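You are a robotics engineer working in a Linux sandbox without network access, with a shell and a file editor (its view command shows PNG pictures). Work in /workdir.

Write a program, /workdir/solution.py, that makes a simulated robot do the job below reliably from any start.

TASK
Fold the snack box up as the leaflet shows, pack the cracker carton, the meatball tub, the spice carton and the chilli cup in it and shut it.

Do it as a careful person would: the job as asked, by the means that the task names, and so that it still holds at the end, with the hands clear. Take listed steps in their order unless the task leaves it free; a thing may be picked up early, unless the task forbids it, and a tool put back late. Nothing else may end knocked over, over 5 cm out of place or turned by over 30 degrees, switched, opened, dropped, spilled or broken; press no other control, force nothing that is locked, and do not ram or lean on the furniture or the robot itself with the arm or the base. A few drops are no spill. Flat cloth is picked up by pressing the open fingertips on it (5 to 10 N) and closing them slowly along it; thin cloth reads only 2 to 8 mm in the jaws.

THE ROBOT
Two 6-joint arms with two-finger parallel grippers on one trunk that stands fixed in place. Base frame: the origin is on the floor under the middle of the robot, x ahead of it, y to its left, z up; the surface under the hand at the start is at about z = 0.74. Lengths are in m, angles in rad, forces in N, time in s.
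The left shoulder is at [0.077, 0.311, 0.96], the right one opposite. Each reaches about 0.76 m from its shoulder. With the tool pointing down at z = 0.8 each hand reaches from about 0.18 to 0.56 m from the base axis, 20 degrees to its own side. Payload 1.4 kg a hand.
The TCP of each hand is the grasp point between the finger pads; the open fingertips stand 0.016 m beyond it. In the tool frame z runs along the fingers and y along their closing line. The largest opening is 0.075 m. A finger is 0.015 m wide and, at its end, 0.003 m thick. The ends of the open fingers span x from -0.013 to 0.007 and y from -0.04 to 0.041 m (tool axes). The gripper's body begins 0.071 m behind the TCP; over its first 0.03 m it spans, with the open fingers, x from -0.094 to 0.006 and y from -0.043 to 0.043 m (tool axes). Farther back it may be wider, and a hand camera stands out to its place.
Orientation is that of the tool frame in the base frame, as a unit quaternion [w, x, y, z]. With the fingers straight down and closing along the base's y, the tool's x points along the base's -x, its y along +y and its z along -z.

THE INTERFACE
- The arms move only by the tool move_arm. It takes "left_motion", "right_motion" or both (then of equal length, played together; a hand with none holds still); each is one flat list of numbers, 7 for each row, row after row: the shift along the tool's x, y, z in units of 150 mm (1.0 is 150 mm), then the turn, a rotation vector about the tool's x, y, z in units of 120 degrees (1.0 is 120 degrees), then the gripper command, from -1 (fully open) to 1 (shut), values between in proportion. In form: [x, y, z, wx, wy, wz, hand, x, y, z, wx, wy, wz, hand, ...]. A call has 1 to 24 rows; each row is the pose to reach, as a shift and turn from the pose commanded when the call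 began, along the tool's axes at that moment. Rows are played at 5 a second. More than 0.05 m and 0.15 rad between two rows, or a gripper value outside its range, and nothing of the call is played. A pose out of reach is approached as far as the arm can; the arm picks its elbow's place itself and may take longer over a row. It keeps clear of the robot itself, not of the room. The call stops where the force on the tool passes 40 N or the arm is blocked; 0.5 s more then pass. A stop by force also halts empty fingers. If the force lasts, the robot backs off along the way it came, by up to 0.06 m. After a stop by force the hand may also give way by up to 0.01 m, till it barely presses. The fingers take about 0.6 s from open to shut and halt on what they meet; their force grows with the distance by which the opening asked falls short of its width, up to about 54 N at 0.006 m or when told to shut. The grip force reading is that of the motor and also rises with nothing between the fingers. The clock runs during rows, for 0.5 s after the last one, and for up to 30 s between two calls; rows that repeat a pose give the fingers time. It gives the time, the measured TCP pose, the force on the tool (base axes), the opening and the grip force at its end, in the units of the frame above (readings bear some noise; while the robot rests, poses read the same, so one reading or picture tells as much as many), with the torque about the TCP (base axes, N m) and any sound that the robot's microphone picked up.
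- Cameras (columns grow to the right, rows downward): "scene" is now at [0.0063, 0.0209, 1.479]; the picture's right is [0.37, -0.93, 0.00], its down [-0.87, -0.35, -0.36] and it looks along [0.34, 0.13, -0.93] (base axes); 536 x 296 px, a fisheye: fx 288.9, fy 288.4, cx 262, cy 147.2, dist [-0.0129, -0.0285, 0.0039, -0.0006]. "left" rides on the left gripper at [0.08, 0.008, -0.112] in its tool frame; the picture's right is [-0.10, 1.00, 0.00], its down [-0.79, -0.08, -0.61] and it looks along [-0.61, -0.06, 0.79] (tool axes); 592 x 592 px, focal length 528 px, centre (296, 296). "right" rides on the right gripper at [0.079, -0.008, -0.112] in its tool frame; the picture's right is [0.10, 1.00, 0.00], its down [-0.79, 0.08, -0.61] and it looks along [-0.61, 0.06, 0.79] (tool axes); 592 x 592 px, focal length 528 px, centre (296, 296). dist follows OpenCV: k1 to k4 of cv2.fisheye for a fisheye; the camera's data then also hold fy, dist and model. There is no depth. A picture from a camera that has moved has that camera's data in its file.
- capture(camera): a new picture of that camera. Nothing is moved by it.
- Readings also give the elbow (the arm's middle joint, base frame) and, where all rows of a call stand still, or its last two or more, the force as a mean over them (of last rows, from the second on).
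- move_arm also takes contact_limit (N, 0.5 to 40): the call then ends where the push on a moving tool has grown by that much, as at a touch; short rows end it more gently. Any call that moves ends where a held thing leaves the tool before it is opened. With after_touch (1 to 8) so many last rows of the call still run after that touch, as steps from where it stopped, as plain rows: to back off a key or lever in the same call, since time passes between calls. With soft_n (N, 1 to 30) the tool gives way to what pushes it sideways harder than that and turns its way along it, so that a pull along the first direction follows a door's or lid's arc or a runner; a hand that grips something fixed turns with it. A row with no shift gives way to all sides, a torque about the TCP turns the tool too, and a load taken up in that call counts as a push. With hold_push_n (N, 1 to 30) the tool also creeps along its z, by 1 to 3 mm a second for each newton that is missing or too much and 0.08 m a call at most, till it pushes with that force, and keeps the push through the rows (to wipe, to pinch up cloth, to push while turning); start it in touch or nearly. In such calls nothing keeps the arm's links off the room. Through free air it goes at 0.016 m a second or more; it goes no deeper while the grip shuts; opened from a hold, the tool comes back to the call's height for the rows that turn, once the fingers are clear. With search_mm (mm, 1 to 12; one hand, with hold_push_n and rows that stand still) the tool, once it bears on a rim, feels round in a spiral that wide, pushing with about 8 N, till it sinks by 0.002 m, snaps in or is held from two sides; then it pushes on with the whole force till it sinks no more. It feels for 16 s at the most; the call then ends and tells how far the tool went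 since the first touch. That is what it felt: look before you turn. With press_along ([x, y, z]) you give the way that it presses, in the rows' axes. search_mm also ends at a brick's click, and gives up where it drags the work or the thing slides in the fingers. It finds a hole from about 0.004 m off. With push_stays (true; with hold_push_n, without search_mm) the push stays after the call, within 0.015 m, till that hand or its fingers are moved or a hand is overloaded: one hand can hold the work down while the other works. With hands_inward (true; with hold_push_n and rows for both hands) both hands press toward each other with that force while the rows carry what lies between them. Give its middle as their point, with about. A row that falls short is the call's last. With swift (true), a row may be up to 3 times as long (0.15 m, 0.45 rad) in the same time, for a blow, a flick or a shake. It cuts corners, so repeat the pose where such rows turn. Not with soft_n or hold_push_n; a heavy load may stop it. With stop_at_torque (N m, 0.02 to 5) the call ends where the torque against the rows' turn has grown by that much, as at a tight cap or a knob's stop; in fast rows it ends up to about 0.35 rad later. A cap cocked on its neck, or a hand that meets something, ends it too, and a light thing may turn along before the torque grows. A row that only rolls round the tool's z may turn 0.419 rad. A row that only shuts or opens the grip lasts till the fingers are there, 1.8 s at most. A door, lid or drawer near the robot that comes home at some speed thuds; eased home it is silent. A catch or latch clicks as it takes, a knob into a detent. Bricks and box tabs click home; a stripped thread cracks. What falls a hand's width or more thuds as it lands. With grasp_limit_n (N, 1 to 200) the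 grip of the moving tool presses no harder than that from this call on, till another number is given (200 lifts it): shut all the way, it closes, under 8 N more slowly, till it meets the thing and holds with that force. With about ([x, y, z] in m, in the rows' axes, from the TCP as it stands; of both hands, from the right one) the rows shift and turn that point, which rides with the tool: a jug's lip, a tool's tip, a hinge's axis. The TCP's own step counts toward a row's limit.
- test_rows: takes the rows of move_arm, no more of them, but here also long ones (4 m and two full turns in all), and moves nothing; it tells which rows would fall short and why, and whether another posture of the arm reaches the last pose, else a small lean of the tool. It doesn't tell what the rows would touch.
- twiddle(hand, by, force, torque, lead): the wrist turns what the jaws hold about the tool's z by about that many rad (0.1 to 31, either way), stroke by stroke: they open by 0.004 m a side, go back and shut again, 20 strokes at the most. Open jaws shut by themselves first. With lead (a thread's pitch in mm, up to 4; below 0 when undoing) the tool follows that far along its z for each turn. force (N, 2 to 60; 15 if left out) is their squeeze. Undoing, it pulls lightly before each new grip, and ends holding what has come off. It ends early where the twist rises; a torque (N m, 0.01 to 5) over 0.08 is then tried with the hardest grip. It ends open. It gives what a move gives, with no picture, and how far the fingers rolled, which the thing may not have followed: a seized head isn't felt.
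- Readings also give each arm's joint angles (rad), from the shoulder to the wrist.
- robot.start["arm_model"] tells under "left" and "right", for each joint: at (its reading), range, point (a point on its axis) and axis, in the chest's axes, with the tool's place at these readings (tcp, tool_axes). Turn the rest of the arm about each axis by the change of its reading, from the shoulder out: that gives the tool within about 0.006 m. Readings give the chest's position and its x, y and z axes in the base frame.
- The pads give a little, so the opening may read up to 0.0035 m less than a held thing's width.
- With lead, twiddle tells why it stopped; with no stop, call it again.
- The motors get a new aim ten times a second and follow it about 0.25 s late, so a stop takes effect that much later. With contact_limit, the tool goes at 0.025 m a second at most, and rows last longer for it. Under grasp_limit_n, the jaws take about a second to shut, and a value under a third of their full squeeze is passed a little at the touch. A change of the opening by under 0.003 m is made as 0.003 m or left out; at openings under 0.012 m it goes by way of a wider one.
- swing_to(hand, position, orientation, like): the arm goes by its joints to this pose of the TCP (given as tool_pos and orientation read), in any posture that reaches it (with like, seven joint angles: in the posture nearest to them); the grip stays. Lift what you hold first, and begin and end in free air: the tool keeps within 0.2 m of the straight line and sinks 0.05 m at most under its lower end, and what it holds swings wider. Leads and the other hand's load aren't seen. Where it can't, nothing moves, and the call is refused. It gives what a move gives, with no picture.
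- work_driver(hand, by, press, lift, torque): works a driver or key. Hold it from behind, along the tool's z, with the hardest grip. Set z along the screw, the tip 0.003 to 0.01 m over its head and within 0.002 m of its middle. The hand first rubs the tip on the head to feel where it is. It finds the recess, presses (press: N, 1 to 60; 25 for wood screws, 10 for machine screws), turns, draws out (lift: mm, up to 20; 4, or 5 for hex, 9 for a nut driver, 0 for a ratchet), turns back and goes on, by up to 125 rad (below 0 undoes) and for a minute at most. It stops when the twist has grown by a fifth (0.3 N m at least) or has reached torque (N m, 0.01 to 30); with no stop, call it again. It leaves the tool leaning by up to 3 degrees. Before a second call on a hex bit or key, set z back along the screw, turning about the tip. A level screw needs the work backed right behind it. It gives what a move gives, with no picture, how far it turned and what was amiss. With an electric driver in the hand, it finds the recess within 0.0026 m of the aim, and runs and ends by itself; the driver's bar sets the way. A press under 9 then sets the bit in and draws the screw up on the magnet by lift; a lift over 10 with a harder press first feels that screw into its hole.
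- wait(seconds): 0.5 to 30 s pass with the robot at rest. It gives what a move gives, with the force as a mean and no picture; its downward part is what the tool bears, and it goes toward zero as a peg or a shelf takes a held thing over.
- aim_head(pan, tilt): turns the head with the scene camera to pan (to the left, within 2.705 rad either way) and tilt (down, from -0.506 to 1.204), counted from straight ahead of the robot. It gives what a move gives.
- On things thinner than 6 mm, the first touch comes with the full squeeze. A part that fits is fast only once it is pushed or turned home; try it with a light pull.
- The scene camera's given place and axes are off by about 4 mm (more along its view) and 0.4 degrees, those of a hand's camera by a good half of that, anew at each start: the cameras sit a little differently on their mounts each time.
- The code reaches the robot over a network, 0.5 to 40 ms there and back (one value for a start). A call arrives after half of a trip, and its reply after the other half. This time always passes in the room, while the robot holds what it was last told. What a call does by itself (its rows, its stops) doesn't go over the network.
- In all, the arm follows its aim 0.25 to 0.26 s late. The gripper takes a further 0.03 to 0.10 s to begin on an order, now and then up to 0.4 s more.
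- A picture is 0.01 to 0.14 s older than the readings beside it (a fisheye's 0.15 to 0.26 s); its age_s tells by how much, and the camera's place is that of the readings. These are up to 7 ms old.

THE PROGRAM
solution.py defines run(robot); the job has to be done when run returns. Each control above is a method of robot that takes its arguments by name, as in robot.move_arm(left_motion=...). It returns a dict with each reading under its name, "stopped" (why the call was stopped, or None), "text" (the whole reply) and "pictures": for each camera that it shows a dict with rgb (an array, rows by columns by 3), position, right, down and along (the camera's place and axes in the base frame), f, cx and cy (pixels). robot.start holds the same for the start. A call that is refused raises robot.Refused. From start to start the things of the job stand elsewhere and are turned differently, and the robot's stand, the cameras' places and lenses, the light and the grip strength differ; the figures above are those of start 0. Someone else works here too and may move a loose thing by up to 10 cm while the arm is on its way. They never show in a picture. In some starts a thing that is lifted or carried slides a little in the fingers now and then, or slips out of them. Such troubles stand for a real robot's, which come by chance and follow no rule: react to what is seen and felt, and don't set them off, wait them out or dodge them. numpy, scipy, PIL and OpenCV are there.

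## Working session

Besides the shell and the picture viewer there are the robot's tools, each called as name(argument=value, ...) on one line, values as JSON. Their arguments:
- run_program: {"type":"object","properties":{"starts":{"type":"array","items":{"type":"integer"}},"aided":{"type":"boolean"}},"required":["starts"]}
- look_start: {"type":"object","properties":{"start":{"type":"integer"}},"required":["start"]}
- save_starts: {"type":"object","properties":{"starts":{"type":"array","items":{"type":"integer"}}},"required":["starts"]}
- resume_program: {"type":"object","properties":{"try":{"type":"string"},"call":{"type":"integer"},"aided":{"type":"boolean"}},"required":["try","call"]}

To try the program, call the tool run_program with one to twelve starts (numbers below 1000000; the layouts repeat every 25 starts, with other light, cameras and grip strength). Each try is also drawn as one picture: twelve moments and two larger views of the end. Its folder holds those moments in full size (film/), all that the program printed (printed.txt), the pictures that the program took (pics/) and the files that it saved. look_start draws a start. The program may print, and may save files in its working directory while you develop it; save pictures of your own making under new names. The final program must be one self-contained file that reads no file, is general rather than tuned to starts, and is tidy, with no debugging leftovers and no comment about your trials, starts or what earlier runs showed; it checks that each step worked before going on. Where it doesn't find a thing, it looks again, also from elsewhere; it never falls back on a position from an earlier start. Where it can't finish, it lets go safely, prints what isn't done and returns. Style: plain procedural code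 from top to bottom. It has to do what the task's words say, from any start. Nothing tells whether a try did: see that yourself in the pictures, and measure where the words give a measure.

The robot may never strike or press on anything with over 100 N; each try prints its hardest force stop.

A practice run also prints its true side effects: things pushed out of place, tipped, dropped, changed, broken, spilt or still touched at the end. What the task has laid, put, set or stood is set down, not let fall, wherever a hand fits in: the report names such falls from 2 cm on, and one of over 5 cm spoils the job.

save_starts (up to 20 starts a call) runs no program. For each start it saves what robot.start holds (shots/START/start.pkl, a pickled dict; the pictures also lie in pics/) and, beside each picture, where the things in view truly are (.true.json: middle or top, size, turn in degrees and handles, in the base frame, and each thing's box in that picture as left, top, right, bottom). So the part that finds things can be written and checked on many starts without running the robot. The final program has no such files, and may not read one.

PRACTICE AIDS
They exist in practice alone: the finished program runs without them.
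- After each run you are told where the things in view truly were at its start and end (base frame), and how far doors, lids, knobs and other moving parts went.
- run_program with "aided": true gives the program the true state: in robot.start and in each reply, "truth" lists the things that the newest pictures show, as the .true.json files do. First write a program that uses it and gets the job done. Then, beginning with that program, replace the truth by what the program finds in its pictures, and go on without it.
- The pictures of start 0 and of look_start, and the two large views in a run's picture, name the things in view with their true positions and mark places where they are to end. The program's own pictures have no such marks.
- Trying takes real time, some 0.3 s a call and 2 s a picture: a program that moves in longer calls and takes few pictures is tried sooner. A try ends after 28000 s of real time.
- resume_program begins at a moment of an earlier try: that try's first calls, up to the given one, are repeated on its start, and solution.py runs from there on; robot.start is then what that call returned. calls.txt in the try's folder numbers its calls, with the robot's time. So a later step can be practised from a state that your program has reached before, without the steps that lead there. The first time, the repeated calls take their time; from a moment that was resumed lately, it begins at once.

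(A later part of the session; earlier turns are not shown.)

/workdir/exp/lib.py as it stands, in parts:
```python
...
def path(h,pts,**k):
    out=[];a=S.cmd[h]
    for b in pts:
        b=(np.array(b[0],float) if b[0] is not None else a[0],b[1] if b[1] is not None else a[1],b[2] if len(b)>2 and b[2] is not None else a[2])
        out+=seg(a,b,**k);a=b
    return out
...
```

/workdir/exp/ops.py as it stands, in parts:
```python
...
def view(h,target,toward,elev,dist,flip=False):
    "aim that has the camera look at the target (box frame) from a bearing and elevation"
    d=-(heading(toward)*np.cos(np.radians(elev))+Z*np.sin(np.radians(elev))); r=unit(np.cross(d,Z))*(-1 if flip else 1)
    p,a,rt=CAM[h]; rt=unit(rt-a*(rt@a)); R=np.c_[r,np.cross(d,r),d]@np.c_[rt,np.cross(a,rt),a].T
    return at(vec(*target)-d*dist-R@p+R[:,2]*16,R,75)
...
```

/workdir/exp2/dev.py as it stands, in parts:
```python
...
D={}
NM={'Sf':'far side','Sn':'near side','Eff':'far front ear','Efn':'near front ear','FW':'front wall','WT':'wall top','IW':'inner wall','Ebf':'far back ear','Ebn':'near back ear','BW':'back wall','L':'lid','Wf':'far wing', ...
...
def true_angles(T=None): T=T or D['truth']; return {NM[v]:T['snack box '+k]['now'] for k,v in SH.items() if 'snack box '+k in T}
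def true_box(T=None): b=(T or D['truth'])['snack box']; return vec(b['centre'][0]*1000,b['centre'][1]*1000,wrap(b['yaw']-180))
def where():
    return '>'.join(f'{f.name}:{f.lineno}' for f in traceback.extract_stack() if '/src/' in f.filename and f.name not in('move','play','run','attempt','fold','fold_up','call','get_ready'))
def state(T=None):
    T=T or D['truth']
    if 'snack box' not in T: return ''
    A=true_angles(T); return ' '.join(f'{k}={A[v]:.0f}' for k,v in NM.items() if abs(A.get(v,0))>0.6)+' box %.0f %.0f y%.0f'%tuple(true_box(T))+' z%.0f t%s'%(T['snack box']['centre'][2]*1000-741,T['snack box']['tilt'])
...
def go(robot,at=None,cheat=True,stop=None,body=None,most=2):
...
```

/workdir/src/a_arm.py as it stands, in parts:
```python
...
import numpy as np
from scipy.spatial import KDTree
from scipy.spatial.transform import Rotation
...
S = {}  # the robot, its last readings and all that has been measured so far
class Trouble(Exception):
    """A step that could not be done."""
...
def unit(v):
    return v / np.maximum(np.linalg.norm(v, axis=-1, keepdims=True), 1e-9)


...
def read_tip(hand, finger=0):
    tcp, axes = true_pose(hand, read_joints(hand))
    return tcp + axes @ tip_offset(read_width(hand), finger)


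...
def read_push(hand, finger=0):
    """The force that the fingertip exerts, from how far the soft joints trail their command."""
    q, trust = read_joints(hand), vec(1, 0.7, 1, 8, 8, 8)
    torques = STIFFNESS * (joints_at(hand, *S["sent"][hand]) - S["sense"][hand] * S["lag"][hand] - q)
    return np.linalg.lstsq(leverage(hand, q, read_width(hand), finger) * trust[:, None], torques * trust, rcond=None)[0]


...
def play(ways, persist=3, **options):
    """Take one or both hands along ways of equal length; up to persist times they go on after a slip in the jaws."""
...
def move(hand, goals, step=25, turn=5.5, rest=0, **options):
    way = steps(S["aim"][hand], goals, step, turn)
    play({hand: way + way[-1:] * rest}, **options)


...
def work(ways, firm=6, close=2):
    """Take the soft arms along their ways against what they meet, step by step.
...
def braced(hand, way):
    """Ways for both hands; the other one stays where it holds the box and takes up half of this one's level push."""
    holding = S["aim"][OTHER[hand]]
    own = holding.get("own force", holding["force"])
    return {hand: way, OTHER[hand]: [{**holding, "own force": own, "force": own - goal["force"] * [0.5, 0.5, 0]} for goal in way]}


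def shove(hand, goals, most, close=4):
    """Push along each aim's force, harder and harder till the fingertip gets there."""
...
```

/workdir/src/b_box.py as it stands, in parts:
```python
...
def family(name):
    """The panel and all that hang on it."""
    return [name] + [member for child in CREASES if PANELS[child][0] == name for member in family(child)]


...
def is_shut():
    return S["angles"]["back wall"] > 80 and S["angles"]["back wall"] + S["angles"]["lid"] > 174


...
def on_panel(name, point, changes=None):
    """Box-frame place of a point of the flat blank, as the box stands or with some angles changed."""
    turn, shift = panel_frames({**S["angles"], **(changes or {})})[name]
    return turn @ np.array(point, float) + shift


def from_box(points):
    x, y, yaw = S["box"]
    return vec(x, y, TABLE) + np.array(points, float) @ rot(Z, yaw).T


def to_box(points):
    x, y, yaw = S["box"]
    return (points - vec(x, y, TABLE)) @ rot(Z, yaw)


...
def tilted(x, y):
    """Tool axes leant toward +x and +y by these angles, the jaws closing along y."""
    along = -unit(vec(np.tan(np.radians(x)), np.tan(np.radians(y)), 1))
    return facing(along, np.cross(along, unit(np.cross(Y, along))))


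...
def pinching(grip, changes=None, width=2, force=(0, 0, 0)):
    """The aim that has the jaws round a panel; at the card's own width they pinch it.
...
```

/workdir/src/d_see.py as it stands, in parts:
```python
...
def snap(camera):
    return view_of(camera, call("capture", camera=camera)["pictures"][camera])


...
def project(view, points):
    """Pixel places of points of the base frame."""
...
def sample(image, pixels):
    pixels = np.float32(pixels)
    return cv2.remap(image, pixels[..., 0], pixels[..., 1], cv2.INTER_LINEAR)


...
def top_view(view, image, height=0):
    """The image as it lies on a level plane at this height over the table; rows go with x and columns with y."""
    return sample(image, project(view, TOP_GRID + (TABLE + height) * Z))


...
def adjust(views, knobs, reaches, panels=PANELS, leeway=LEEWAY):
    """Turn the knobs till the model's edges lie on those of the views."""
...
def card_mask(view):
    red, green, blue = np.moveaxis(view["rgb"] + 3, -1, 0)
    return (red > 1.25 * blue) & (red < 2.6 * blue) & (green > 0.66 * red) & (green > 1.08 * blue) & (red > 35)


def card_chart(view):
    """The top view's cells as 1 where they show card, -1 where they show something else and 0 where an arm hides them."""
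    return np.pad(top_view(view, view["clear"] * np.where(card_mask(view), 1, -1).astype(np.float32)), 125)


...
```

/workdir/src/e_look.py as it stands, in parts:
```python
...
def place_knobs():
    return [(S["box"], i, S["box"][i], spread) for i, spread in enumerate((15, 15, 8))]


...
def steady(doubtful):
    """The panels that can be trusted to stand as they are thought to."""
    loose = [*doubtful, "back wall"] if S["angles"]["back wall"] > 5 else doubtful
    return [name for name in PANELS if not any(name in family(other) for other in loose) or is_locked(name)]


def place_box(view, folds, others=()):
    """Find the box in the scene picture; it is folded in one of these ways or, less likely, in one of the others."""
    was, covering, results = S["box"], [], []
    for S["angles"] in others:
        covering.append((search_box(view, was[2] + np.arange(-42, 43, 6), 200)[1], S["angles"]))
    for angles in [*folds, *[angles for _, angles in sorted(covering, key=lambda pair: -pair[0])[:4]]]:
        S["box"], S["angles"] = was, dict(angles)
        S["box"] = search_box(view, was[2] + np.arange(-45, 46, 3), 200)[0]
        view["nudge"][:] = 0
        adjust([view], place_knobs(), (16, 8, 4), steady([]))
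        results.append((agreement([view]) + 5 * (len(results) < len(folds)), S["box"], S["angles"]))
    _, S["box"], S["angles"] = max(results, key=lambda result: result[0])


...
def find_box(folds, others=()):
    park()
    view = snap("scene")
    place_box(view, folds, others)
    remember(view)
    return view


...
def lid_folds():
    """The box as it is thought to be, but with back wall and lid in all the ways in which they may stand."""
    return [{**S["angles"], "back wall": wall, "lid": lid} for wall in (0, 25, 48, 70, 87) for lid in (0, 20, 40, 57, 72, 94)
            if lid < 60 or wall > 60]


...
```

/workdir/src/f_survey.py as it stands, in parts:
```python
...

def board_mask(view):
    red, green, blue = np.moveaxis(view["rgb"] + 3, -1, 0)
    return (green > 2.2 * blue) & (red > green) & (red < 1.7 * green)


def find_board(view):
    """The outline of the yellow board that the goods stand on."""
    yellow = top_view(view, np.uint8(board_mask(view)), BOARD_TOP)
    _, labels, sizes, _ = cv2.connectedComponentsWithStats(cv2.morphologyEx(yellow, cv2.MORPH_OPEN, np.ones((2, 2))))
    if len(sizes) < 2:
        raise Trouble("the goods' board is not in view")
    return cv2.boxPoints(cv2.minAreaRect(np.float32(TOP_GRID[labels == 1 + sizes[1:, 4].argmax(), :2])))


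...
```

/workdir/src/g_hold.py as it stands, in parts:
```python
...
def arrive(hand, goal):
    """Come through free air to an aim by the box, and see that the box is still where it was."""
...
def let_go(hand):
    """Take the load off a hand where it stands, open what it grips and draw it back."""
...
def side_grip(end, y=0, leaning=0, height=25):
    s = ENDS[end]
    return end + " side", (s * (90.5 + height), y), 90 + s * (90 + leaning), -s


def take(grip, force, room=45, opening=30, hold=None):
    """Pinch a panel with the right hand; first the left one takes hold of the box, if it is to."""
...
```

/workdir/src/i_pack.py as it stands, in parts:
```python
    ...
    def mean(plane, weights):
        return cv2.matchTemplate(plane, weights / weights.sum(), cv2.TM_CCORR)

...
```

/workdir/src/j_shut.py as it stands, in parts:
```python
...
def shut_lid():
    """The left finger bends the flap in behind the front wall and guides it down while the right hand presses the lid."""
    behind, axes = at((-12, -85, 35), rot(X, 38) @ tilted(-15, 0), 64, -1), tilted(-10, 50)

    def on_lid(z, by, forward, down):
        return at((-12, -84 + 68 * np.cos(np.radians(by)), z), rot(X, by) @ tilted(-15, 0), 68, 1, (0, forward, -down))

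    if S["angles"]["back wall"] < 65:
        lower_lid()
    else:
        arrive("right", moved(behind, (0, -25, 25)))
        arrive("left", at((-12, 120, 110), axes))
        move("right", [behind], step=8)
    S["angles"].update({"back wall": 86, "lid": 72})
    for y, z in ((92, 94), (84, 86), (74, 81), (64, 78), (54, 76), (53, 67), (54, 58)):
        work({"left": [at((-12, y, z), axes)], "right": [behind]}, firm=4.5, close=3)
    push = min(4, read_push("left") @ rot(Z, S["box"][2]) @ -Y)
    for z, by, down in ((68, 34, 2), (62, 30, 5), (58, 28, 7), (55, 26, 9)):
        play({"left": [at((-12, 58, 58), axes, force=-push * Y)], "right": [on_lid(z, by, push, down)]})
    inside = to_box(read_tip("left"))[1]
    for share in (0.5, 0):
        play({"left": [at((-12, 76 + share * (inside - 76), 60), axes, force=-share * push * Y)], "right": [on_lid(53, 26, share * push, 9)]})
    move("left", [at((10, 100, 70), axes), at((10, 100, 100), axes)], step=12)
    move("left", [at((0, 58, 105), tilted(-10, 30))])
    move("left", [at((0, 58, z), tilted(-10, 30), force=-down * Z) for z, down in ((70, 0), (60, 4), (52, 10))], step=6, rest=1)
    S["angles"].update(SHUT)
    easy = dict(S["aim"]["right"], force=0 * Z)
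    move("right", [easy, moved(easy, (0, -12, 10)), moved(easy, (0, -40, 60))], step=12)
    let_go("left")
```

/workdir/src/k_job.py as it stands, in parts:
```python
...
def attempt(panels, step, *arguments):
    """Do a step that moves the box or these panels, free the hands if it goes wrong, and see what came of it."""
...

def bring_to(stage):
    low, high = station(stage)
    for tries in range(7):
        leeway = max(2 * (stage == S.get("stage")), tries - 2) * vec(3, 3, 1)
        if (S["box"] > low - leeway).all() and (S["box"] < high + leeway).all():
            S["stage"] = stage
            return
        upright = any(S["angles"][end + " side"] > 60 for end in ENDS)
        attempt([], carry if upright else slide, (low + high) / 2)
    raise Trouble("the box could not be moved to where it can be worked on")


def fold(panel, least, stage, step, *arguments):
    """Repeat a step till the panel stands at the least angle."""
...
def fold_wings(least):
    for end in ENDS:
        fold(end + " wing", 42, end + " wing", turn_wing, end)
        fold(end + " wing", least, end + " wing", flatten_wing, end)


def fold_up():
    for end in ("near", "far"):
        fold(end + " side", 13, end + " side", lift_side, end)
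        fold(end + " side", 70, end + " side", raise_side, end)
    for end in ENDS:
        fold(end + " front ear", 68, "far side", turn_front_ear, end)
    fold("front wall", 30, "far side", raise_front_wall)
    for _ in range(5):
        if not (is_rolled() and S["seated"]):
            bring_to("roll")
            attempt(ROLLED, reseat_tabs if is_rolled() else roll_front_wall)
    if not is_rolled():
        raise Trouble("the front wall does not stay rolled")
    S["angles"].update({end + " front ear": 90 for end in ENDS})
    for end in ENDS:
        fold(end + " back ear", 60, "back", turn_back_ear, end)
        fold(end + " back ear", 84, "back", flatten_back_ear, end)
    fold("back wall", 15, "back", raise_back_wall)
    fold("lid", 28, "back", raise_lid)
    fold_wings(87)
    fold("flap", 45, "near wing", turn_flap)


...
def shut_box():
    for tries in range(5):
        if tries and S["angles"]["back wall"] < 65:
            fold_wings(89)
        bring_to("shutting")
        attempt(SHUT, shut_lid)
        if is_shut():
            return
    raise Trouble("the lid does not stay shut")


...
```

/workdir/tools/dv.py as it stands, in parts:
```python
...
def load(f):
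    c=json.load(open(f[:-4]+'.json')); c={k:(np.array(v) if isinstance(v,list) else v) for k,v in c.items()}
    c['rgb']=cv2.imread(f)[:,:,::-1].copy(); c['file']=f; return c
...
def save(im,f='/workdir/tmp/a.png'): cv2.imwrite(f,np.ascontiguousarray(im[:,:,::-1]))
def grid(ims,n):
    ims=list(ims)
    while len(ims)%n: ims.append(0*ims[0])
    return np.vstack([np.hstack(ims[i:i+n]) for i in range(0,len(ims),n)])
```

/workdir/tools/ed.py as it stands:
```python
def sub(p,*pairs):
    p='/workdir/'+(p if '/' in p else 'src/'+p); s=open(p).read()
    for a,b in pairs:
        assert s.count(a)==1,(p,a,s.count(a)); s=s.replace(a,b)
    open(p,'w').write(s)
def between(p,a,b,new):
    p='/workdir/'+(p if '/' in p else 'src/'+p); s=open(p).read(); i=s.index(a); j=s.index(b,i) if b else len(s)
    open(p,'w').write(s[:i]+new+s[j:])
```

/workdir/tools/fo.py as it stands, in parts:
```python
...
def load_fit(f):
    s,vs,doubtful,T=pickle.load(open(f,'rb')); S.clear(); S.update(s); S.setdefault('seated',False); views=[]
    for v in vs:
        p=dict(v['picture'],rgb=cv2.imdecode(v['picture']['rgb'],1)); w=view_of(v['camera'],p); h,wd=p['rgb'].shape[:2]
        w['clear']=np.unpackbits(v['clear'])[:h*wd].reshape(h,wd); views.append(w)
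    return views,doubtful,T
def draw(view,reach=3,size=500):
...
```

```bash
cd /workdir && cat > tmp/fs2.py <<'E'
import sys; sys.path.insert(0,'/workdir/tools')
from fo import *
ims=[]
for run,n in (('102_start0',628),('102_start8',1020),('102_start15',1012),('102_start15',1080),('102_start23',1301),('102_start23',1193),('102_start23',981),('102_start23',542)):
    M=pickle.load(open(f'/workdir/runs/{run}/marks.pkl','rb')); k=max(k for k in M if k<n)
    L=pickle.load(open(f'/workdir/runs/{run}/log.pkl','rb')); e=[e for e in L if e['n']<n and e['name']=='capture' and e['args']['camera']=='scene'][-1]
    views,doubtful,T=load_fit(f'/workdir/runs/{run}/fit{n:03d}.pkl'); T=e['truth']; A=true_angles(T); t=time.time()
    S['box']=M[k][0]['box'].copy() ; before=M[k][0]['angles']; S['angles']=dict(before)
    place_box(views[0],[S['angles']],lid_folds()*('lid' not in steady(doubtful)))
    e1=S['box']-true_box(T)-S['gauge']; l1=[round(S['angles'][n]-A[n]) for n in('back wall','lid')]
    print(run,n,e['n'],state(T),'|',e1,l1); ims.append(draw(views[0],size=300))
save(grid(ims,4) if False else np.vstack([np.hstack(ims[:4]),np.hstack(ims[4:])]))
E
grep -n "def save" -A3 tools/dv.py; python3 tmp/fs2.py | cut -c1-220
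```

```text
26:def save(im,f='/workdir/tmp/a.png'): cv2.imwrite(f,np.ascontiguousarray(im[:,:,::-1]))
27-def grid(ims,n):
28-    ims=list(ims)
29-    while len(ims)%n: ims.append(0*ims[0])
102_start0 628 622 Sf=91 Sn=89 Eff=90 Efn=90 FW=90 WT=82 IW=97 Ebf=91 Ebn=91 BW=30 L=13 LF=10 box 367 -177 y0 z0 t0 | [ 4.003 -2.899 -1.378] [-5, 7]
102_start8 1020 993 Sf=89 Sn=89 Eff=90 Efn=90 FW=90 WT=83 IW=96 Ebf=89 Ebn=89 BW=65 L=54 Wf=88 Wn=88 LF=-30 box 381 -155 y0 z0 t0 | [ 2.73   2.64  -1.407] [5, -34]
102_start15 1012 990 Sf=90 Sn=90 Eff=90 Efn=90 FW=89 WT=84 IW=95 Ebf=89 Ebn=89 BW=52 L=57 Wf=90 Wn=90 LF=-39 box 379 -177 y-2 z0 t0 | [ 2.519  3.587 -0.137] [-4, 0]
102_start15 1080 1074 Sf=89 Sn=89 Eff=90 Efn=90 FW=89 WT=84 IW=95 Ebf=90 Ebn=87 BW=48 L=54 Wf=84 Wn=85 LF=-10 box 401 -125 y-23 z0 t0 | [ -7.268 -27.176   1.209] [39, 40]
102_start23 1301 1274 Sf=90 Sn=90 Eff=90 Efn=90 FW=90 WT=81 IW=98 Ebf=92 Ebn=91 BW=51 L=55 Wf=83 Wn=94 LF=-76 box 375 -96 y0 z0 t0 | [ 3.489  2.237 -0.205] [-3, 2]
102_start23 1193 1166 Sf=90 Sn=90 Eff=90 Efn=90 FW=90 WT=81 IW=98 Ebf=89 Ebn=88 BW=48 L=59 Wf=93 Wn=94 LF=-79 box 383 -172 y0 z0 t0 | [ 2.556  0.268 -0.517] [0, -2]
102_start23 981 958 Sf=89 Sn=89 Eff=90 Efn=90 FW=90 WT=82 IW=98 Ebf=91 Ebn=91 BW=43 L=59 Wf=87 Wn=90 LF=59 box 373 -155 y2 z0 t0 | [  5.118 -29.412   0.104] [27, -19]
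102_start23 542 515 Sf=89 Sn=89 Eff=90 Efn=90 FW=90 WT=81 IW=98 Ebf=91 Ebn=90 BW=35 L=39 LF=2 box 371 -211 y-4 z0 t0 | [ 2.401 -1.585 -0.752] [13, -19]
```

View /workdir/tmp/a.png

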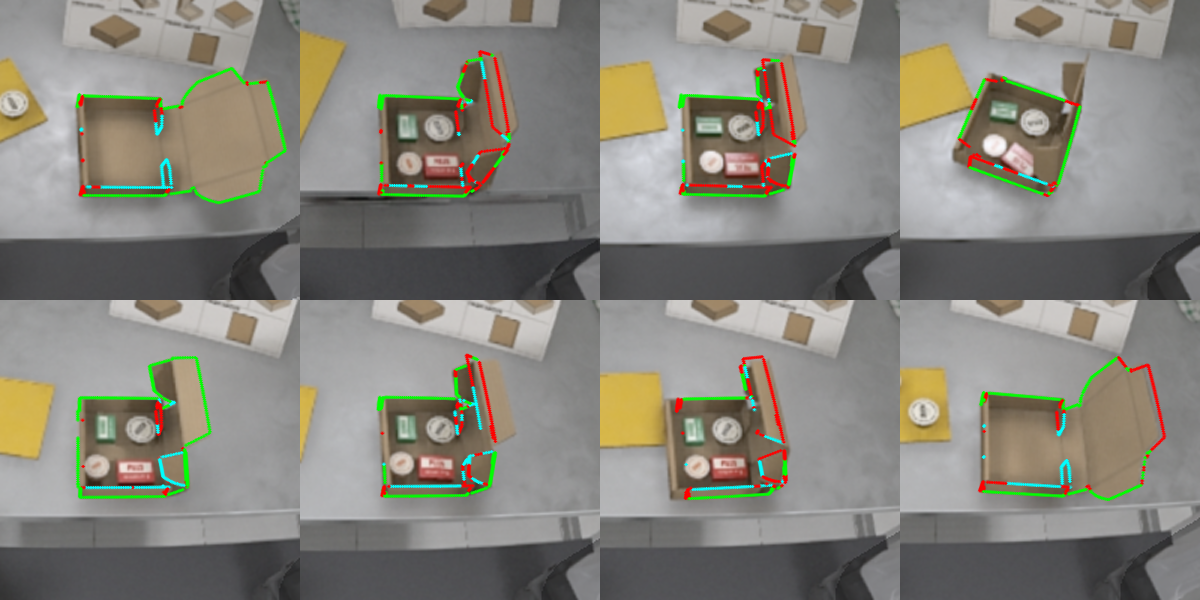

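```bash
cd /workdir && cat > tmp/e1.py <<'E'
import sys; sys.path.insert(0,'/workdir/tools')
from ed import *
sub('a_arm.py',('from scipy.spatial import KDTree','from scipy.ndimage import binary_fill_holes\nfrom scipy.spatial import KDTree'))
sub('d_see.py',('''where they show card, -1 where they show something else and 0 where an arm hides them."""
    return np.pad(top_view(view, view["clear"] * np.where(card_mask(view), 1, -1).astype(np.float32)), 125)''',
'''where they show card or what is in the box, -1 elsewhere and 0 where an arm hides them."""
    if "chart" not in view:
        card = binary_fill_holes(cv2.morphologyEx(np.uint8(card_mask(view)), cv2.MORPH_CLOSE, np.ones((3, 3))))
        view["chart"] = np.pad(top_view(view, view["clear"] * np.where(card, 1, -1).astype(np.float32)), 125)
    return view["chart"]'''))
sub('e_look.py',('''        adjust([view], place_knobs(), (16, 8, 4), steady([]))
''','''        adjust([view], place_knobs(), (16, 8, 4), steady(["back wall"] * bool(others)))
        if others:
            adjust([view], [(S["angles"], name, S["angles"][name], 8) for name in SHUT], (20, 12, 6), family("back wall"))
'''))
E
python3 tmp/e1.py; python3 tmp/fs2.py | cut -c1-12,100-220
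```

```text
102_start0 667 -177 y0 z0 t0 | [ 3.973 -2.977 -1.381] [6, -6]
102_start8 18 LF=-30 box 381 -155 y0 z0 t0 | [ 3.147  3.532 -1.113] [-12, -18]
102_start15 90 LF=-39 box 379 -177 y-2 z0 t0 | [ 2.519  3.587 -0.137] [-5, 4]
102_start15 =85 LF=-10 box 401 -125 y-23 z0 t0 | [6.155 4.964 0.255] [-9, 8]
102_start23 =94 LF=-76 box 375 -96 y0 z0 t0 | [ 3.308  1.555 -0.319] [1, -3]
102_start23 =94 LF=-79 box 383 -172 y0 z0 t0 | [ 2.556  0.268 -0.517] [1, -3]
102_start23 0 LF=59 box 373 -155 y2 z0 t0 | [ 2.771 64.823 -1.975] [-10, -13]
102_start23 71 -211 y-4 z0 t0 | [ 2.415 -1.577 -0.049] [-1, 1]
```

View /workdir/tmp/a.png

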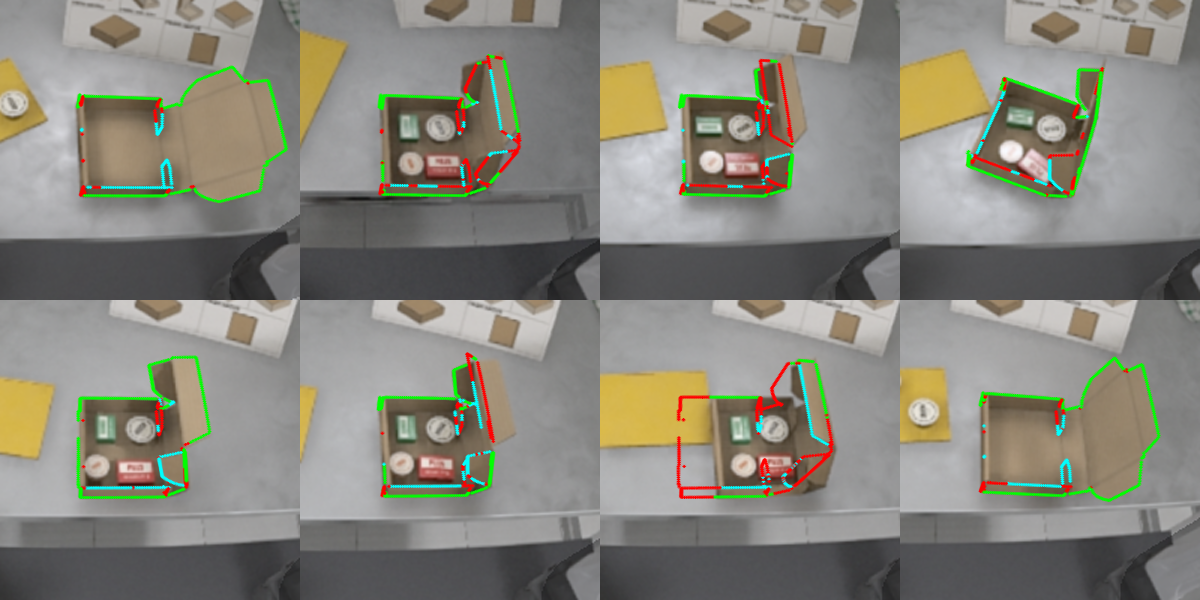

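```bash
cd /workdir && cat > tmp/e1.py <<'E'
import sys; sys.path.insert(0,'/workdir/tools')
from ed import *
sub('d_see.py',('np.where(card, 1, -1)','np.where(card & ~board_mask(view), 1, -1)'),
('def card_chart(view):','''def board_mask(view):
    red, green, blue = np.moveaxis(view["rgb"] + 3, -1, 0)
    return (green > 2.2 * blue) & (red > green) & (red < 1.7 * green)


def card_chart(view):'''))
between('f_survey.py','def board_mask','def find_board','')
between('j_shut.py','    for y, z in ((92, 94)','    move("left", [at((0, 58, 105)','''    for y, z, by in ((92, 94, 50), (84, 86, 50), (74, 81, 48), (64, 79, 43), (56, 78, 38), (54, 70, 33)):
        work({"left": [at((-12, y, z), tilted(-10, by))], "right": [behind]}, firm=4.5, close=3)
    push, steep = min(4, read_push("left") @ rot(Z, S["box"][2]) @ -Y), tilted(-10, 33)
    for low, z, by, down in ((62, 68, 34, 2), (56, 62, 30, 5), (52, 58, 28, 7), (50, 55, 26, 9)):
        play({"left": [at((-12, 57, low), steep, force=-push * Y)], "right": [on_lid(z, by, push, down)]})
    if to_box(read_tip("right", 1))[2] > 66:
        move("right", [on_lid(72, 34, 0, 0), behind], step=8)
        move("left", [at((-12, y, z), steep) for y, z in ((57, 70), (85, 85), (120, 100))], step=10)
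        raise Trouble("the flap does not go in")
    inside = to_box(read_tip("left"))[1]
    for share, z in ((0.5, 52), (0, 58), (0, 68)):
        play({"left": [at((-12, 76 + share * (inside - 76), z), steep, force=-share * push * Y)], "right": [on_lid(53, 26, share * push, 9)]})
    move("left", [at((0, 95, 100), steep)], step=12)
''')
sub('j_shut.py',('''    behind, axes = at((-12, -85, 35), rot(X, 38) @ tilted(-15, 0), 64, -1), tilted(-10, 50)
''','''    behind = at((-12, -85, 35), rot(X, 38) @ tilted(-15, 0), 64, -1)
'''),('arrive("left", at((-12, 120, 110), axes))','arrive("left", at((-12, 120, 110), tilted(-10, 50)))'),
('''    let_go("left")
''','''    let_go("left")


def lid_covers_goods():
    """Whether the head sees nothing but card where the box's opening is."""
    view = snap("scene")
    return sample(np.float32(card_mask(view)), project(view, from_box(np.moveaxis(np.mgrid[-75:76:5, -65:66:5, 53:54], 0, -1)[:, :, 0]))).mean() > 0.95
'''))
sub('k_job.py',('''        if tries and S["angles"]["back wall"] < 65:
            fold_wings(89)
        bring_to("shutting")
        attempt(SHUT, shut_lid)
        if is_shut():
''','''        if S["angles"]["back wall"] < 65:
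            fold_wings(84)
            bring_to("shutting")
        fold("flap", 40, None, turn_flap)
        attempt(SHUT, shut_lid)
        if is_shut() and lid_covers_goods():
'''),('    for tries in range(5):\n        if S["angles"]["back wall"] < 65','    for _ in range(5):\n        if S["angles"]["back wall"] < 65'),
('''            bring_to(stage)
            attempt([panel]''','''            if stage:
                bring_to(stage)
            attempt([panel]'''))
E
python3 tmp/e1.py; python3 tmp/fs2.py | cut -c1-12,100-220; cat src/j_shut.py | tail -45
```

```text
102_start0 667 -177 y0 z0 t0 | [ 3.973 -2.977 -1.381] [6, -6]
102_start8 18 LF=-30 box 381 -155 y0 z0 t0 | [ 3.147  3.532 -1.113] [-12, -18]
102_start15 90 LF=-39 box 379 -177 y-2 z0 t0 | [ 2.519  3.587 -0.137] [-5, 4]
102_start15 =85 LF=-10 box 401 -125 y-23 z0 t0 | [6.155 4.964 0.255] [-9, 8]
102_start23 =94 LF=-76 box 375 -96 y0 z0 t0 | [ 3.308  1.555 -0.319] [1, -3]
102_start23 =94 LF=-79 box 383 -172 y0 z0 t0 | [ 2.556  0.268 -0.517] [1, -3]
102_start23 0 LF=59 box 373 -155 y2 z0 t0 | [ 3.789  1.685 -1.167] [-3, 2]
102_start23 71 -211 y-4 z0 t0 | [ 2.415 -1.577 -0.049] [-1, 1]
        play(braced("right", [behind_wall(90, by, width, 38, (0, push, -3))]))
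    move("right", [at((-12, -85, 35), rot(X, 38) @ tilted(-15, 0), 64, -1, 1.5 * Y)])
    here = to_box(read_tip("left"))
    move("left", [at(spot, tilted(-10, 50)) for spot in (here, here + (0, 6, 6), (-12, 115, 70), (-12, 110, 100))], step=12)


def shut_lid():
    """The left finger bends the flap in behind the front wall and guides it down while the right hand presses the lid."""
    behind = at((-12, -85, 35), rot(X, 38) @ tilted(-15, 0), 64, -1)

    def on_lid(z, by, forward, down):
        return at((-12, -84 + 68 * np.cos(np.radians(by)), z), rot(X, by) @ tilted(-15, 0), 68, 1, (0, forward, -down))

    if S["angles"]["back wall"] < 65:
        lower_lid()
    else:
        arrive("right", moved(behind, (0, -25, 25)))
        arrive("left", at((-12, 120, 110), tilted(-10, 50)))
        move("right", [behind], step=8)
    S["angles"].update({"back wall": 86, "lid": 72})
    for y, z, by in ((92, 94, 50), (84, 86, 50), (74, 81, 48), (64, 79, 43), (56, 78, 38), (54, 70, 33)):
        work({"left": [at((-12, y, z), tilted(-10, by))], "right": [behind]}, firm=4.5, close=3)
    push, steep = min(4, read_push("left") @ rot(Z, S["box"][2]) @ -Y), tilted(-10, 33)
    for low, z, by, down in ((62, 68, 34, 2), (56, 62, 30, 5), (52, 58, 28, 7), (50, 55, 26, 9)):
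        play({"left": [at((-12, 57, low), steep, force=-push * Y)], "right": [on_lid(z, by, push, down)]})
    if to_box(read_tip("right", 1))[2] > 66:
        move("right", [on_lid(72, 34, 0, 0), behind], step=8)
        move("left", [at((-12, y, z), steep) for y, z in ((57, 70), (85, 85), (120, 100))], step=10)
        raise Trouble("the flap does not go in")
    inside = to_box(read_tip("left"))[1]
    for share, z in ((0.5, 52), (0, 58), (0, 68)):
        play({"left": [at((-12, 76 + share * (inside - 76), z), steep, force=-share * push * Y)], "right": [on_lid(53, 26, share * push, 9)]})
    move("left", [at((0, 95, 100), steep)], step=12)
    move("left", [at((0, 58, 105), tilted(-10, 30))])
    move("left", [at((0, 58, z), tilted(-10, 30), force=-down * Z) for z, down in ((70, 0), (60, 4), (52, 10))], step=6, rest=1)
    S["angles"].update(SHUT)
    easy = dict(S["aim"]["right"], force=0 * Z)
    move("right", [easy, moved(easy, (0, -12, 10)), moved(easy, (0, -40, 60))], step=12)
    let_go("left")


def lid_covers_goods():
    """Whether the head sees nothing but card where the box's opening is."""
    view = snap("scene")
    return sample(np.float32(card_mask(view)), project(view, from_box(np.moveaxis(np.mgrid[-75:76:5, -65:66:5, 53:54], 0, -1)[:, :, 0]))).mean() > 0.95
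```

```bash
cd /workdir && cat > exp2/x1.py <<'E'
import dev
from dev import *
def show(tag):
    A=true_angles(); print(D['n'],tag,' '.join(f'{k}={A[NM[k]]:.0f}' for k in('FW','WT','IW','Sn','Efn','Sf','Eff')),'F',read_push('left',-1)@rot(Z,S['box'][2]))
def body():
    dev.find_box([S['angles']]) if 0 else None
    dev.box_in_place=lambda:True
    grip, now = side_grip("far", -50, -22), S["angles"]
    def rolling(wall, curl, off=0):
        slope = wall + curl
        folds = {"front wall": wall, "wall top": min(90, 0.85 * curl), "inner wall": curl - min(90, 0.85 * curl)}
        tip, inside = (on_panel("inner wall", (0, 174, z - off), folds) for z in (-1, 0))
        by, width, force = (np.interp(slope, (60, 105, 118, 135, 150, 165, 180, 195), values) for values in (
            (42, 28, 28, 22, 16, 10, 5, 0), (0, 0, 5, 25, 45, 55, 55, 50), (1, 2, 3, 3, 5, 5, 6, 4)))
        return at(tip, tilted(-30, by), width, -1, (off == 0) * force * (inside - tip))
    wall, curl = now["front wall"], min(105, now["wall top"] + now["inner wall"])
    take(grip, 40)
    move("right", [pinching(grip, {"far side": 84}, force=-14 * Z)], step=10)
    arrive("left", rolling(wall, curl, 40))
    move("left", [rolling(wall, curl, 5)], step=10)
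    shove("left", [rolling(angle, curl) for angle in np.linspace(wall, 90, 6)], 5)
    move("right", [pinching(grip, {"far side": 89}, force=-16 * Z)], step=10)
    for angle in np.linspace(curl, 88, 6)[1:]:
        shove("left", [rolling(90, angle)], 9); show('curl')
    def soft(w,c,f):
        g=rolling(w,c); play(braced('left',[dict(g,force=f*unit(g['force']))]*2)); show(f'{w} {c} {f}')
    for k in range(2):
        soft(90,80,1.5); soft(90,92,3); soft(90,100,4)
    soft(90,92,2); soft(90,100,4); soft(90,92,2); soft(90,100,4)
    for k in range(2):
        g=rolling(80,105); play(braced('left',[dict(g,force=rot(Z,S['box'][2])@vec(0,2.5,-5))]*2)); show('out')
        soft(85,90,2.5); soft(90,90,3); soft(90,100,4)
E
cat > solution.py <<'E'
import sys; sys.path.insert(0,'/workdir/exp2')
import dev, x1
def run(robot): dev.go(robot,at=('102_start18',480),body=x1.body)
E
python3 -c "
import pickle; print(sorted(pickle.load(open('runs/102_start18/marks.pkl','rb'))))"
```

```text
[6, 77, 114, 149, 236, 266, 291, 317, 332, 364, 390, 414, 439, 465, 480, 526, 542, 588, 636, 684, 734]
```

resume_program(try="102_start18", call=480, aided=true)

```text
start 18: the program ran to its end; ended at 978 s after 38 calls; force stops 0; side effects: snack box inner is still touched; snack box left side is still touched; snack box left back ear is still touched; picture: runs/103_start18/film.png
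truly, at the start (base frame, m): snack box middle [0.496, -0.228, 0.741], turned 167.0 degrees; cracker carton middle [0.488, 0.103, 0.761], turned 96.0 degrees; snack box inside top [0.495, -0.23, 0.743], turned 167.0 degrees; meatball tub middle [0.698, 0.064, 0.762], turned 96.0 degrees; spice carton middle [0.569, 0.051, 0.76], turned 96.0 degrees; chilli cup middle [0.626, 0.133, 0.761], turned 96.0 degrees; snack box right side middle [0.382, -0.203, 0.741], turned to 0.0 degrees (shut 90.0, open 0.0); snack box right front ear middle [0.406, -0.098, 0.741], turned to -0.0 degrees (shut 90.0, open 0.0); snack box right back ear middle [0.36, -0.307, 0.741], turned to 0.0 degrees (shut 90.0, open 0.0); snack box front wall middle [0.519, -0.125, 0.741], turned to -0.0 degrees (shut 90.0, open 0.0); snack box wall top middle [0.525, -0.098, 0.741], turned to -0.0 degrees (shut 90.0, open 0.0); snack box back wall middle [0.473, -0.332, 0.741], turned to -0.0 degrees (shut 90.0, open 0.0); snack box inner wall middle [0.531, -0.071, 0.741], turned to 0.0 degrees (shut 90.0, open 0.0); snack box right lid wing middle [0.347, -0.411, 0.741], turned to 0.0 degrees (shut 90.0, open 0.0); snack box left side middle [0.609, -0.254, 0.741], turned to 0.0 degrees (shut 90.0, open 0.0); snack box lid middle [0.451, -0.431, 0.741], turned to 0.0 degrees (shut 90.0, open 0.0)
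truly, at the end (base frame, m): snack box middle [0.381, -0.204, 0.741], turned -179.0 degrees; cracker carton middle [0.519, 0.056, 0.761], turned 95.0 degrees; snack box inside top [0.381, -0.206, 0.743], turned -179.0 degrees; meatball tub middle [0.698, 0.064, 0.762], turned 96.0 degrees; spice carton middle [0.569, 0.051, 0.76], turned 96.0 degrees; chilli cup middle [0.626, 0.133, 0.761], turned 96.0 degrees; snack box wall top middle [0.379, -0.124, 0.79], turned to 94.5 degrees (shut 90.0, open 0.0); snack box inner wall middle [0.38, -0.15, 0.782], turned to 17.2 degrees (shut 90.0, open 0.0); snack box front wall middle [0.379, -0.121, 0.766], turned to 87.1 degrees (shut 90.0, open 0.0); snack box left back ear middle [0.475, -0.308, 0.766], turned to -0.6 degrees (shut 90.0, open 0.0); snack box left side middle [0.472, -0.202, 0.766], turned to 89.4 degrees (shut 90.0, open 0.0); snack box right front ear middle [0.317, -0.127, 0.766], turned to 89.7 degrees (shut 90.0, open 0.0); snack box back wall middle [0.383, -0.311, 0.741], turned to 0.0 degrees (shut 90.0, open 0.0); snack box right side middle [0.289, -0.206, 0.766], turned to 89.5 degrees (shut 90.0, open 0.0); snack box left lid wing middle [0.491, -0.413, 0.742], turned to 0.1 degrees (shut 90.0, open 0.0); snack box lid middle [0.385, -0.412, 0.742], turned to -0.0 degrees (shut 90.0, open 0.0)
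truly, parts that move: snack box right side turns from 90 (shut) to 0 (open) degrees: 0 at the start, 0 to 141.1 on the way, 89.5 at the end; snack box right front ear turns from 90 (shut) to 0 (open) degrees: -0 at the start, -8.8 to 114.9 on the way, 89.7 at the end; snack box right back ear turns from 90 (shut) to 0 (open) degrees: 0 at the start, -8.9 to 0.7 on the way, -0.6 at the end; snack box front wall turns from 90 (shut) to 0 (open) degrees: -0 at the start, -2 to 90.8 on the way, 87.1 at the end; snack box wall top turns from 90 (shut) to 0 (open) degrees: -0 at the start, -0.5 to 96 on the way, 94.5 at the end; snack box back wall turns from 90 (shut) to 0 (open) degrees: -0 at the start, -1.9 to 2.1 on the way, 0 at the end; snack box inner wall turns from 90 (shut) to 0 (open) degrees: 0 at the start, -0.2 to 18.2 on the way, 17.2 at the end; snack box right lid wing turns from 90 (shut) to 0 (open) degrees: 0 at the start, 0 to 0.1 on the way, 0.1 at the end
```

```bash
cd /workdir; cat runs/103*/log.txt
```

```text
495 curl FW=90 WT=9 IW=7 Sn=73 Efn=92 Sf=89 Eff=90 F [-0.3 -1.5 -0.1]
497 curl FW=91 WT=19 IW=12 Sn=73 Efn=95 Sf=89 Eff=90 F [ 0.6 -4.4 -3.2]
498 curl FW=91 WT=38 IW=13 Sn=74 Efn=101 Sf=89 Eff=90 F [ 0.5 -3.4 -4.1]
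499 curl FW=91 WT=59 IW=13 Sn=79 Efn=108 Sf=89 Eff=91 F [ 0.6 -1.9 -5. ]
500 curl FW=90 WT=81 IW=12 Sn=88 Efn=108 Sf=89 Eff=90 F [ 0.4  0.1 -5.4]
501 90 80 1.5 FW=90 WT=78 IW=8 Sn=87 Efn=100 Sf=89 Eff=90 F [-0.7  0.1 -0.7]
502 90 92 3 FW=90 WT=82 IW=9 Sn=88 Efn=99 Sf=89 Eff=90 F [ 1.  -0.9 -4.4]
503 90 100 4 FW=90 WT=92 IW=13 Sn=90 Efn=96 Sf=89 Eff=90 F [ 0.7 -0.  -4.6]
504 90 80 1.5 FW=90 WT=81 IW=7 Sn=88 Efn=92 Sf=89 Eff=90 F [-0.8  0.1 -0.6]
505 90 92 3 FW=89 WT=89 IW=8 Sn=89 Efn=91 Sf=89 Eff=90 F [ 0.2  0.2 -2.7]
506 90 100 4 FW=88 WT=94 IW=13 Sn=90 Efn=90 Sf=90 Eff=90 F [ 0.7  0.  -4.5]
507 90 92 2 FW=89 WT=94 IW=9 Sn=90 Efn=90 Sf=90 Eff=90 F [-0.4 -0.  -1.4]
508 90 100 4 FW=88 WT=95 IW=13 Sn=90 Efn=90 Sf=90 Eff=90 F [ 0.   0.9 -3.1]
509 90 92 2 FW=88 WT=95 IW=10 Sn=90 Efn=90 Sf=90 Eff=90 F [-1.4  1.2  0.3]
510 90 100 4 FW=87 WT=96 IW=12 Sn=90 Efn=89 Sf=90 Eff=89 F [ 0.6  0.  -4.6]
511 out FW=87 WT=96 IW=16 Sn=90 Efn=90 Sf=90 Eff=90 F [-1.7  4.3 -1.8]
512 85 90 2.5 FW=86 WT=92 IW=10 Sn=89 Efn=89 Sf=89 Eff=89 F [-1.1  1.1 -0.1]
513 90 90 3 FW=86 WT=91 IW=10 Sn=89 Efn=90 Sf=89 Eff=89 F [ 0.1  0.1 -2.2]
514 90 100 4 FW=87 WT=95 IW=15 Sn=90 Efn=90 Sf=90 Eff=90 F [ 0.6  0.3 -3.8]
515 out FW=87 WT=96 IW=18 Sn=90 Efn=90 Sf=90 Eff=90 F [-1.1  3.9 -2.2]
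516 85 90 2.5 FW=86 WT=93 IW=12 Sn=89 Efn=89 Sf=89 Eff=89 F [-1.   0.9 -0.2]
517 90 90 3 FW=87 WT=92 IW=12 Sn=89 Efn=90 Sf=89 Eff=89 F [ 0.4 -0.5 -2.8]
518 90 100 4 FW=87 WT=94 IW=17 Sn=90 Efn=90 Sf=89 Eff=90 F [ 0.2  0.5 -3.3]
END 518 t=978 real 92s Sf=89 Sn=90 Eff=90 Efn=90 FW=87 WT=94 IW=17 box 381 -204 y1 z0 t0
```

```bash
cd /workdir && python3 tools/lv.py 102 18 546 575 FW,WT,IW,Sn,Efn,Sf,Eff l | cut -c1-200
```

```text
546 169>take:107 |l -126 695 239 (-2 -1 -1) F -0.0 -0.1 0.9 w59.9 g0 | FW=42 WT=45.9 IW=22.3 Sn=78 Efn=75 Sf=80 Eff=76 b 385 -194 0
547 169>take:109 |l -126 695 239 (-2 -2 -1) F -0.0 -0.1 0.9 w59.9 g0 | FW=42 WT=45.9 IW=22.3 Sn=78 Efn=75 Sf=78 Eff=76 b 385 -194 0
548 170>roll_fron |l -126 695 239 (-2 -2 -1) F -0.0 -0.1 0.9 w59.9 g0 | FW=42 WT=45.9 IW=22.3 Sn=78 Efn=75 Sf=84 Eff=76 b 385 -194 0
549 171>set_jaws: |l -124 697 238 (1 0 -2) F -0.3 -0.1 1.0 w0.8 g0 | FW=42 WT=45.9 IW=22.3 Sn=78 Efn=75 Sf=84 Eff=76 b 385 -194 0
550 171>swing:109 |l -3 148 87 (-3 3 -3) F -0.5 0.5 1.0 w0.8 g0 | FW=42 WT=45.9 IW=22.3 Sn=78 Efn=75 Sf=84 Eff=76 b 385 -194 0
552 172>roll_fron |l 1 112 78 (1 2 -1) F -0.4 0.3 0.5 w0.8 g0 | FW=42 WT=45.9 IW=22.3 Sn=78 Efn=75 Sf=84 Eff=76 b 385 -194 0
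553 173>shove:349 |l -1 99 79 (-1 -7 2) F -0.0 -1.0 -0.3 w0.8 g0 | FW=49 WT=47.8 IW=22.4 Sn=77 Efn=76 Sf=84 Eff=76 b 385 -194 0
554 173>shove:349 |l -1 91 80 (-1 -3 -0) F -0.2 -0.1 0.1 w5.9 g0 | FW=53 WT=51.4 IW=23.0 Sn=76 Efn=77 Sf=84 Eff=76 b 385 -194 0
555 173>shove:349 |l -2 81 80 (-2 0 -1) F 0.1 -0.3 -0.2 w16.8 g0 | FW=58 WT=54.9 IW=24.5 Sn=75 Efn=79 Sf=84 Eff=76 b 385 -194 0
556 173>shove:349 |l -1 69 79 (-1 2 -1) F 0.1 -0.4 -0.3 w28.6 g0 | FW=63 WT=58.3 IW=26.0 Sn=74 Efn=80 Sf=84 Eff=76 b 385 -194 0
557 173>shove:349 |l -2 56 77 (-2 1 0) F 0.5 -0.5 -0.9 w40.6 g0 | FW=71 WT=58.5 IW=26.4 Sn=74 Efn=90 Sf=84 Eff=76 b 385 -194 0
558 173>shove:349 |l -2 43 73 (-2 -0 1) F 0.4 -0.3 -1.0 w48.7 g0 | FW=79 WT=58.2 IW=26.6 Sn=76 Efn=102 Sf=84 Eff=76 b 385 -194 0
559 174>roll_fron |l -2 43 73 (-2 -0 1) F 0.4 -0.3 -1.0 w48.7 g0 | FW=79 WT=58.2 IW=26.7 Sn=76 Efn=102 Sf=89 Eff=76 b 385 -194 0
560 176>shove:349 |l -3 36 67 (-3 -5 -0) F 0.5 -0.2 -4.1 w53.8 g0 | FW=84 WT=58.2 IW=28.5 Sn=78 Efn=110 Sf=89 Eff=76 b 385 -194 0
561 176>shove:349 |l -3 33 63 (-3 -7 0) F 0.1 1.2 -3.7 w53.8 g0 | FW=88 WT=58.2 IW=30.1 Sn=80 Efn=116 Sf=89 Eff=76 b 385 -194 0
562 176>shove:349 |l -3 33 55 (-3 -6 -3) F -0.1 1.4 -3.9 w53.8 g1 | FW=87 WT=63.2 IW=34.5 Sn=86 Efn=117 Sf=89 Eff=76 b 385 -194 0
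563 176>shove:349 |l -3 33 53 (-3 -5 -0) F 0.2 1.4 -4.9 w53.8 g1 | FW=88 WT=63.7 IW=34.6 Sn=87 Efn=119 Sf=89 Eff=76 b 385 -194 0
564 176>shove:349 |l -3 31 50 (-3 -7 2) F 0.2 1.7 -4.4 w53.8 g1 | FW=90 WT=64.6 IW=34.7 Sn=90 Efn=122 Sf=89 Eff=76 b 385 -194 0
565 176>shove:349 |l -1 34 48 (-1 -4 5) F 0.9 1.0 -5.0 w50.1 g2 | FW=90 WT=65.7 IW=36.2 Sn=92 Efn=122 Sf=89 Eff=76 b 385 -194 0
566 176>shove:349 |l -2 35 47 (-2 -4 4) F 0.7 1.5 -5.6 w50.1 g2 | FW=90 WT=65.7 IW=36.6 Sn=92 Efn=122 Sf=89 Eff=76 b 385 -194 0
567 176>shove:349 |l -2 35 47 (-2 -4 3) F 0.8 1.7 -6.5 w50.1 g2 | FW=90 WT=65.7 IW=37.2 Sn=92 Efn=122 Sf=89 Eff=76 b 385 -194 0
568 179>shove:349 |l -2 36 48 (-2 -3 12) F 1.8 -1.5 -8.6 w45.4 g7 | FW=91 WT=61.1 IW=43.3 Sn=92 Efn=121 Sf=89 Eff=76 b 385 -194 0
569 179>shove:349 |l -1 37 46 (-1 -2 10) F 1.7 -1.6 -10.8 w45.4 g7 | FW=90 WT=61.2 IW=43.5 Sn=92 Efn=121 Sf=89 Eff=76 b 385 -194 0
570 179>shove:349 |l -2 38 45 (-2 -1 9) F 1.1 -1.0 -11.7 w45.4 g6 | FW=90 WT=61.2 IW=43.8 Sn=92 Efn=120 Sf=89 Eff=76 b 385 -194 0
571 179>shove:349 |l -3 38 44 (-3 -1 8) F 1.6 -1.5 -14.3 w45.4 g6 | FW=90 WT=60.9 IW=44.4 Sn=92 Efn=120 Sf=89 Eff=76 b 385 -194 0
572 179>shove:349 |l -0 41 47 (-0 -3 19) F 2.6 -2.7 -9.9 w41.7 g12 | FW=91 WT=55.9 IW=50.9 Sn=92 Efn=119 Sf=89 Eff=76 b 385 -194 0
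573 179>shove:349 |l -2 41 45 (-2 -3 17) F 2.6 -2.5 -13.3 w41.7 g12 | FW=91 WT=56.0 IW=50.9 Sn=92 Efn=119 Sf=89 Eff=76 b 385 -194 0
574 179>shove:349 |l -2 40 44 (-2 -4 16) F 2.9 -2.6 -16.1 w41.7 g12 | FW=91 WT=56.1 IW=50.9 Sn=92 Efn=119 Sf=89 Eff=76 b 385 -194 0
575 179>shove:349 |l -2 41 44 (-2 -3 16) F 2.9 -2.6 -16.3 w41.7 g12 | FW=91 WT=56.2 IW=51.0 Sn=92 Efn=118 Sf=89 Eff=76 b 385 -194 0
```

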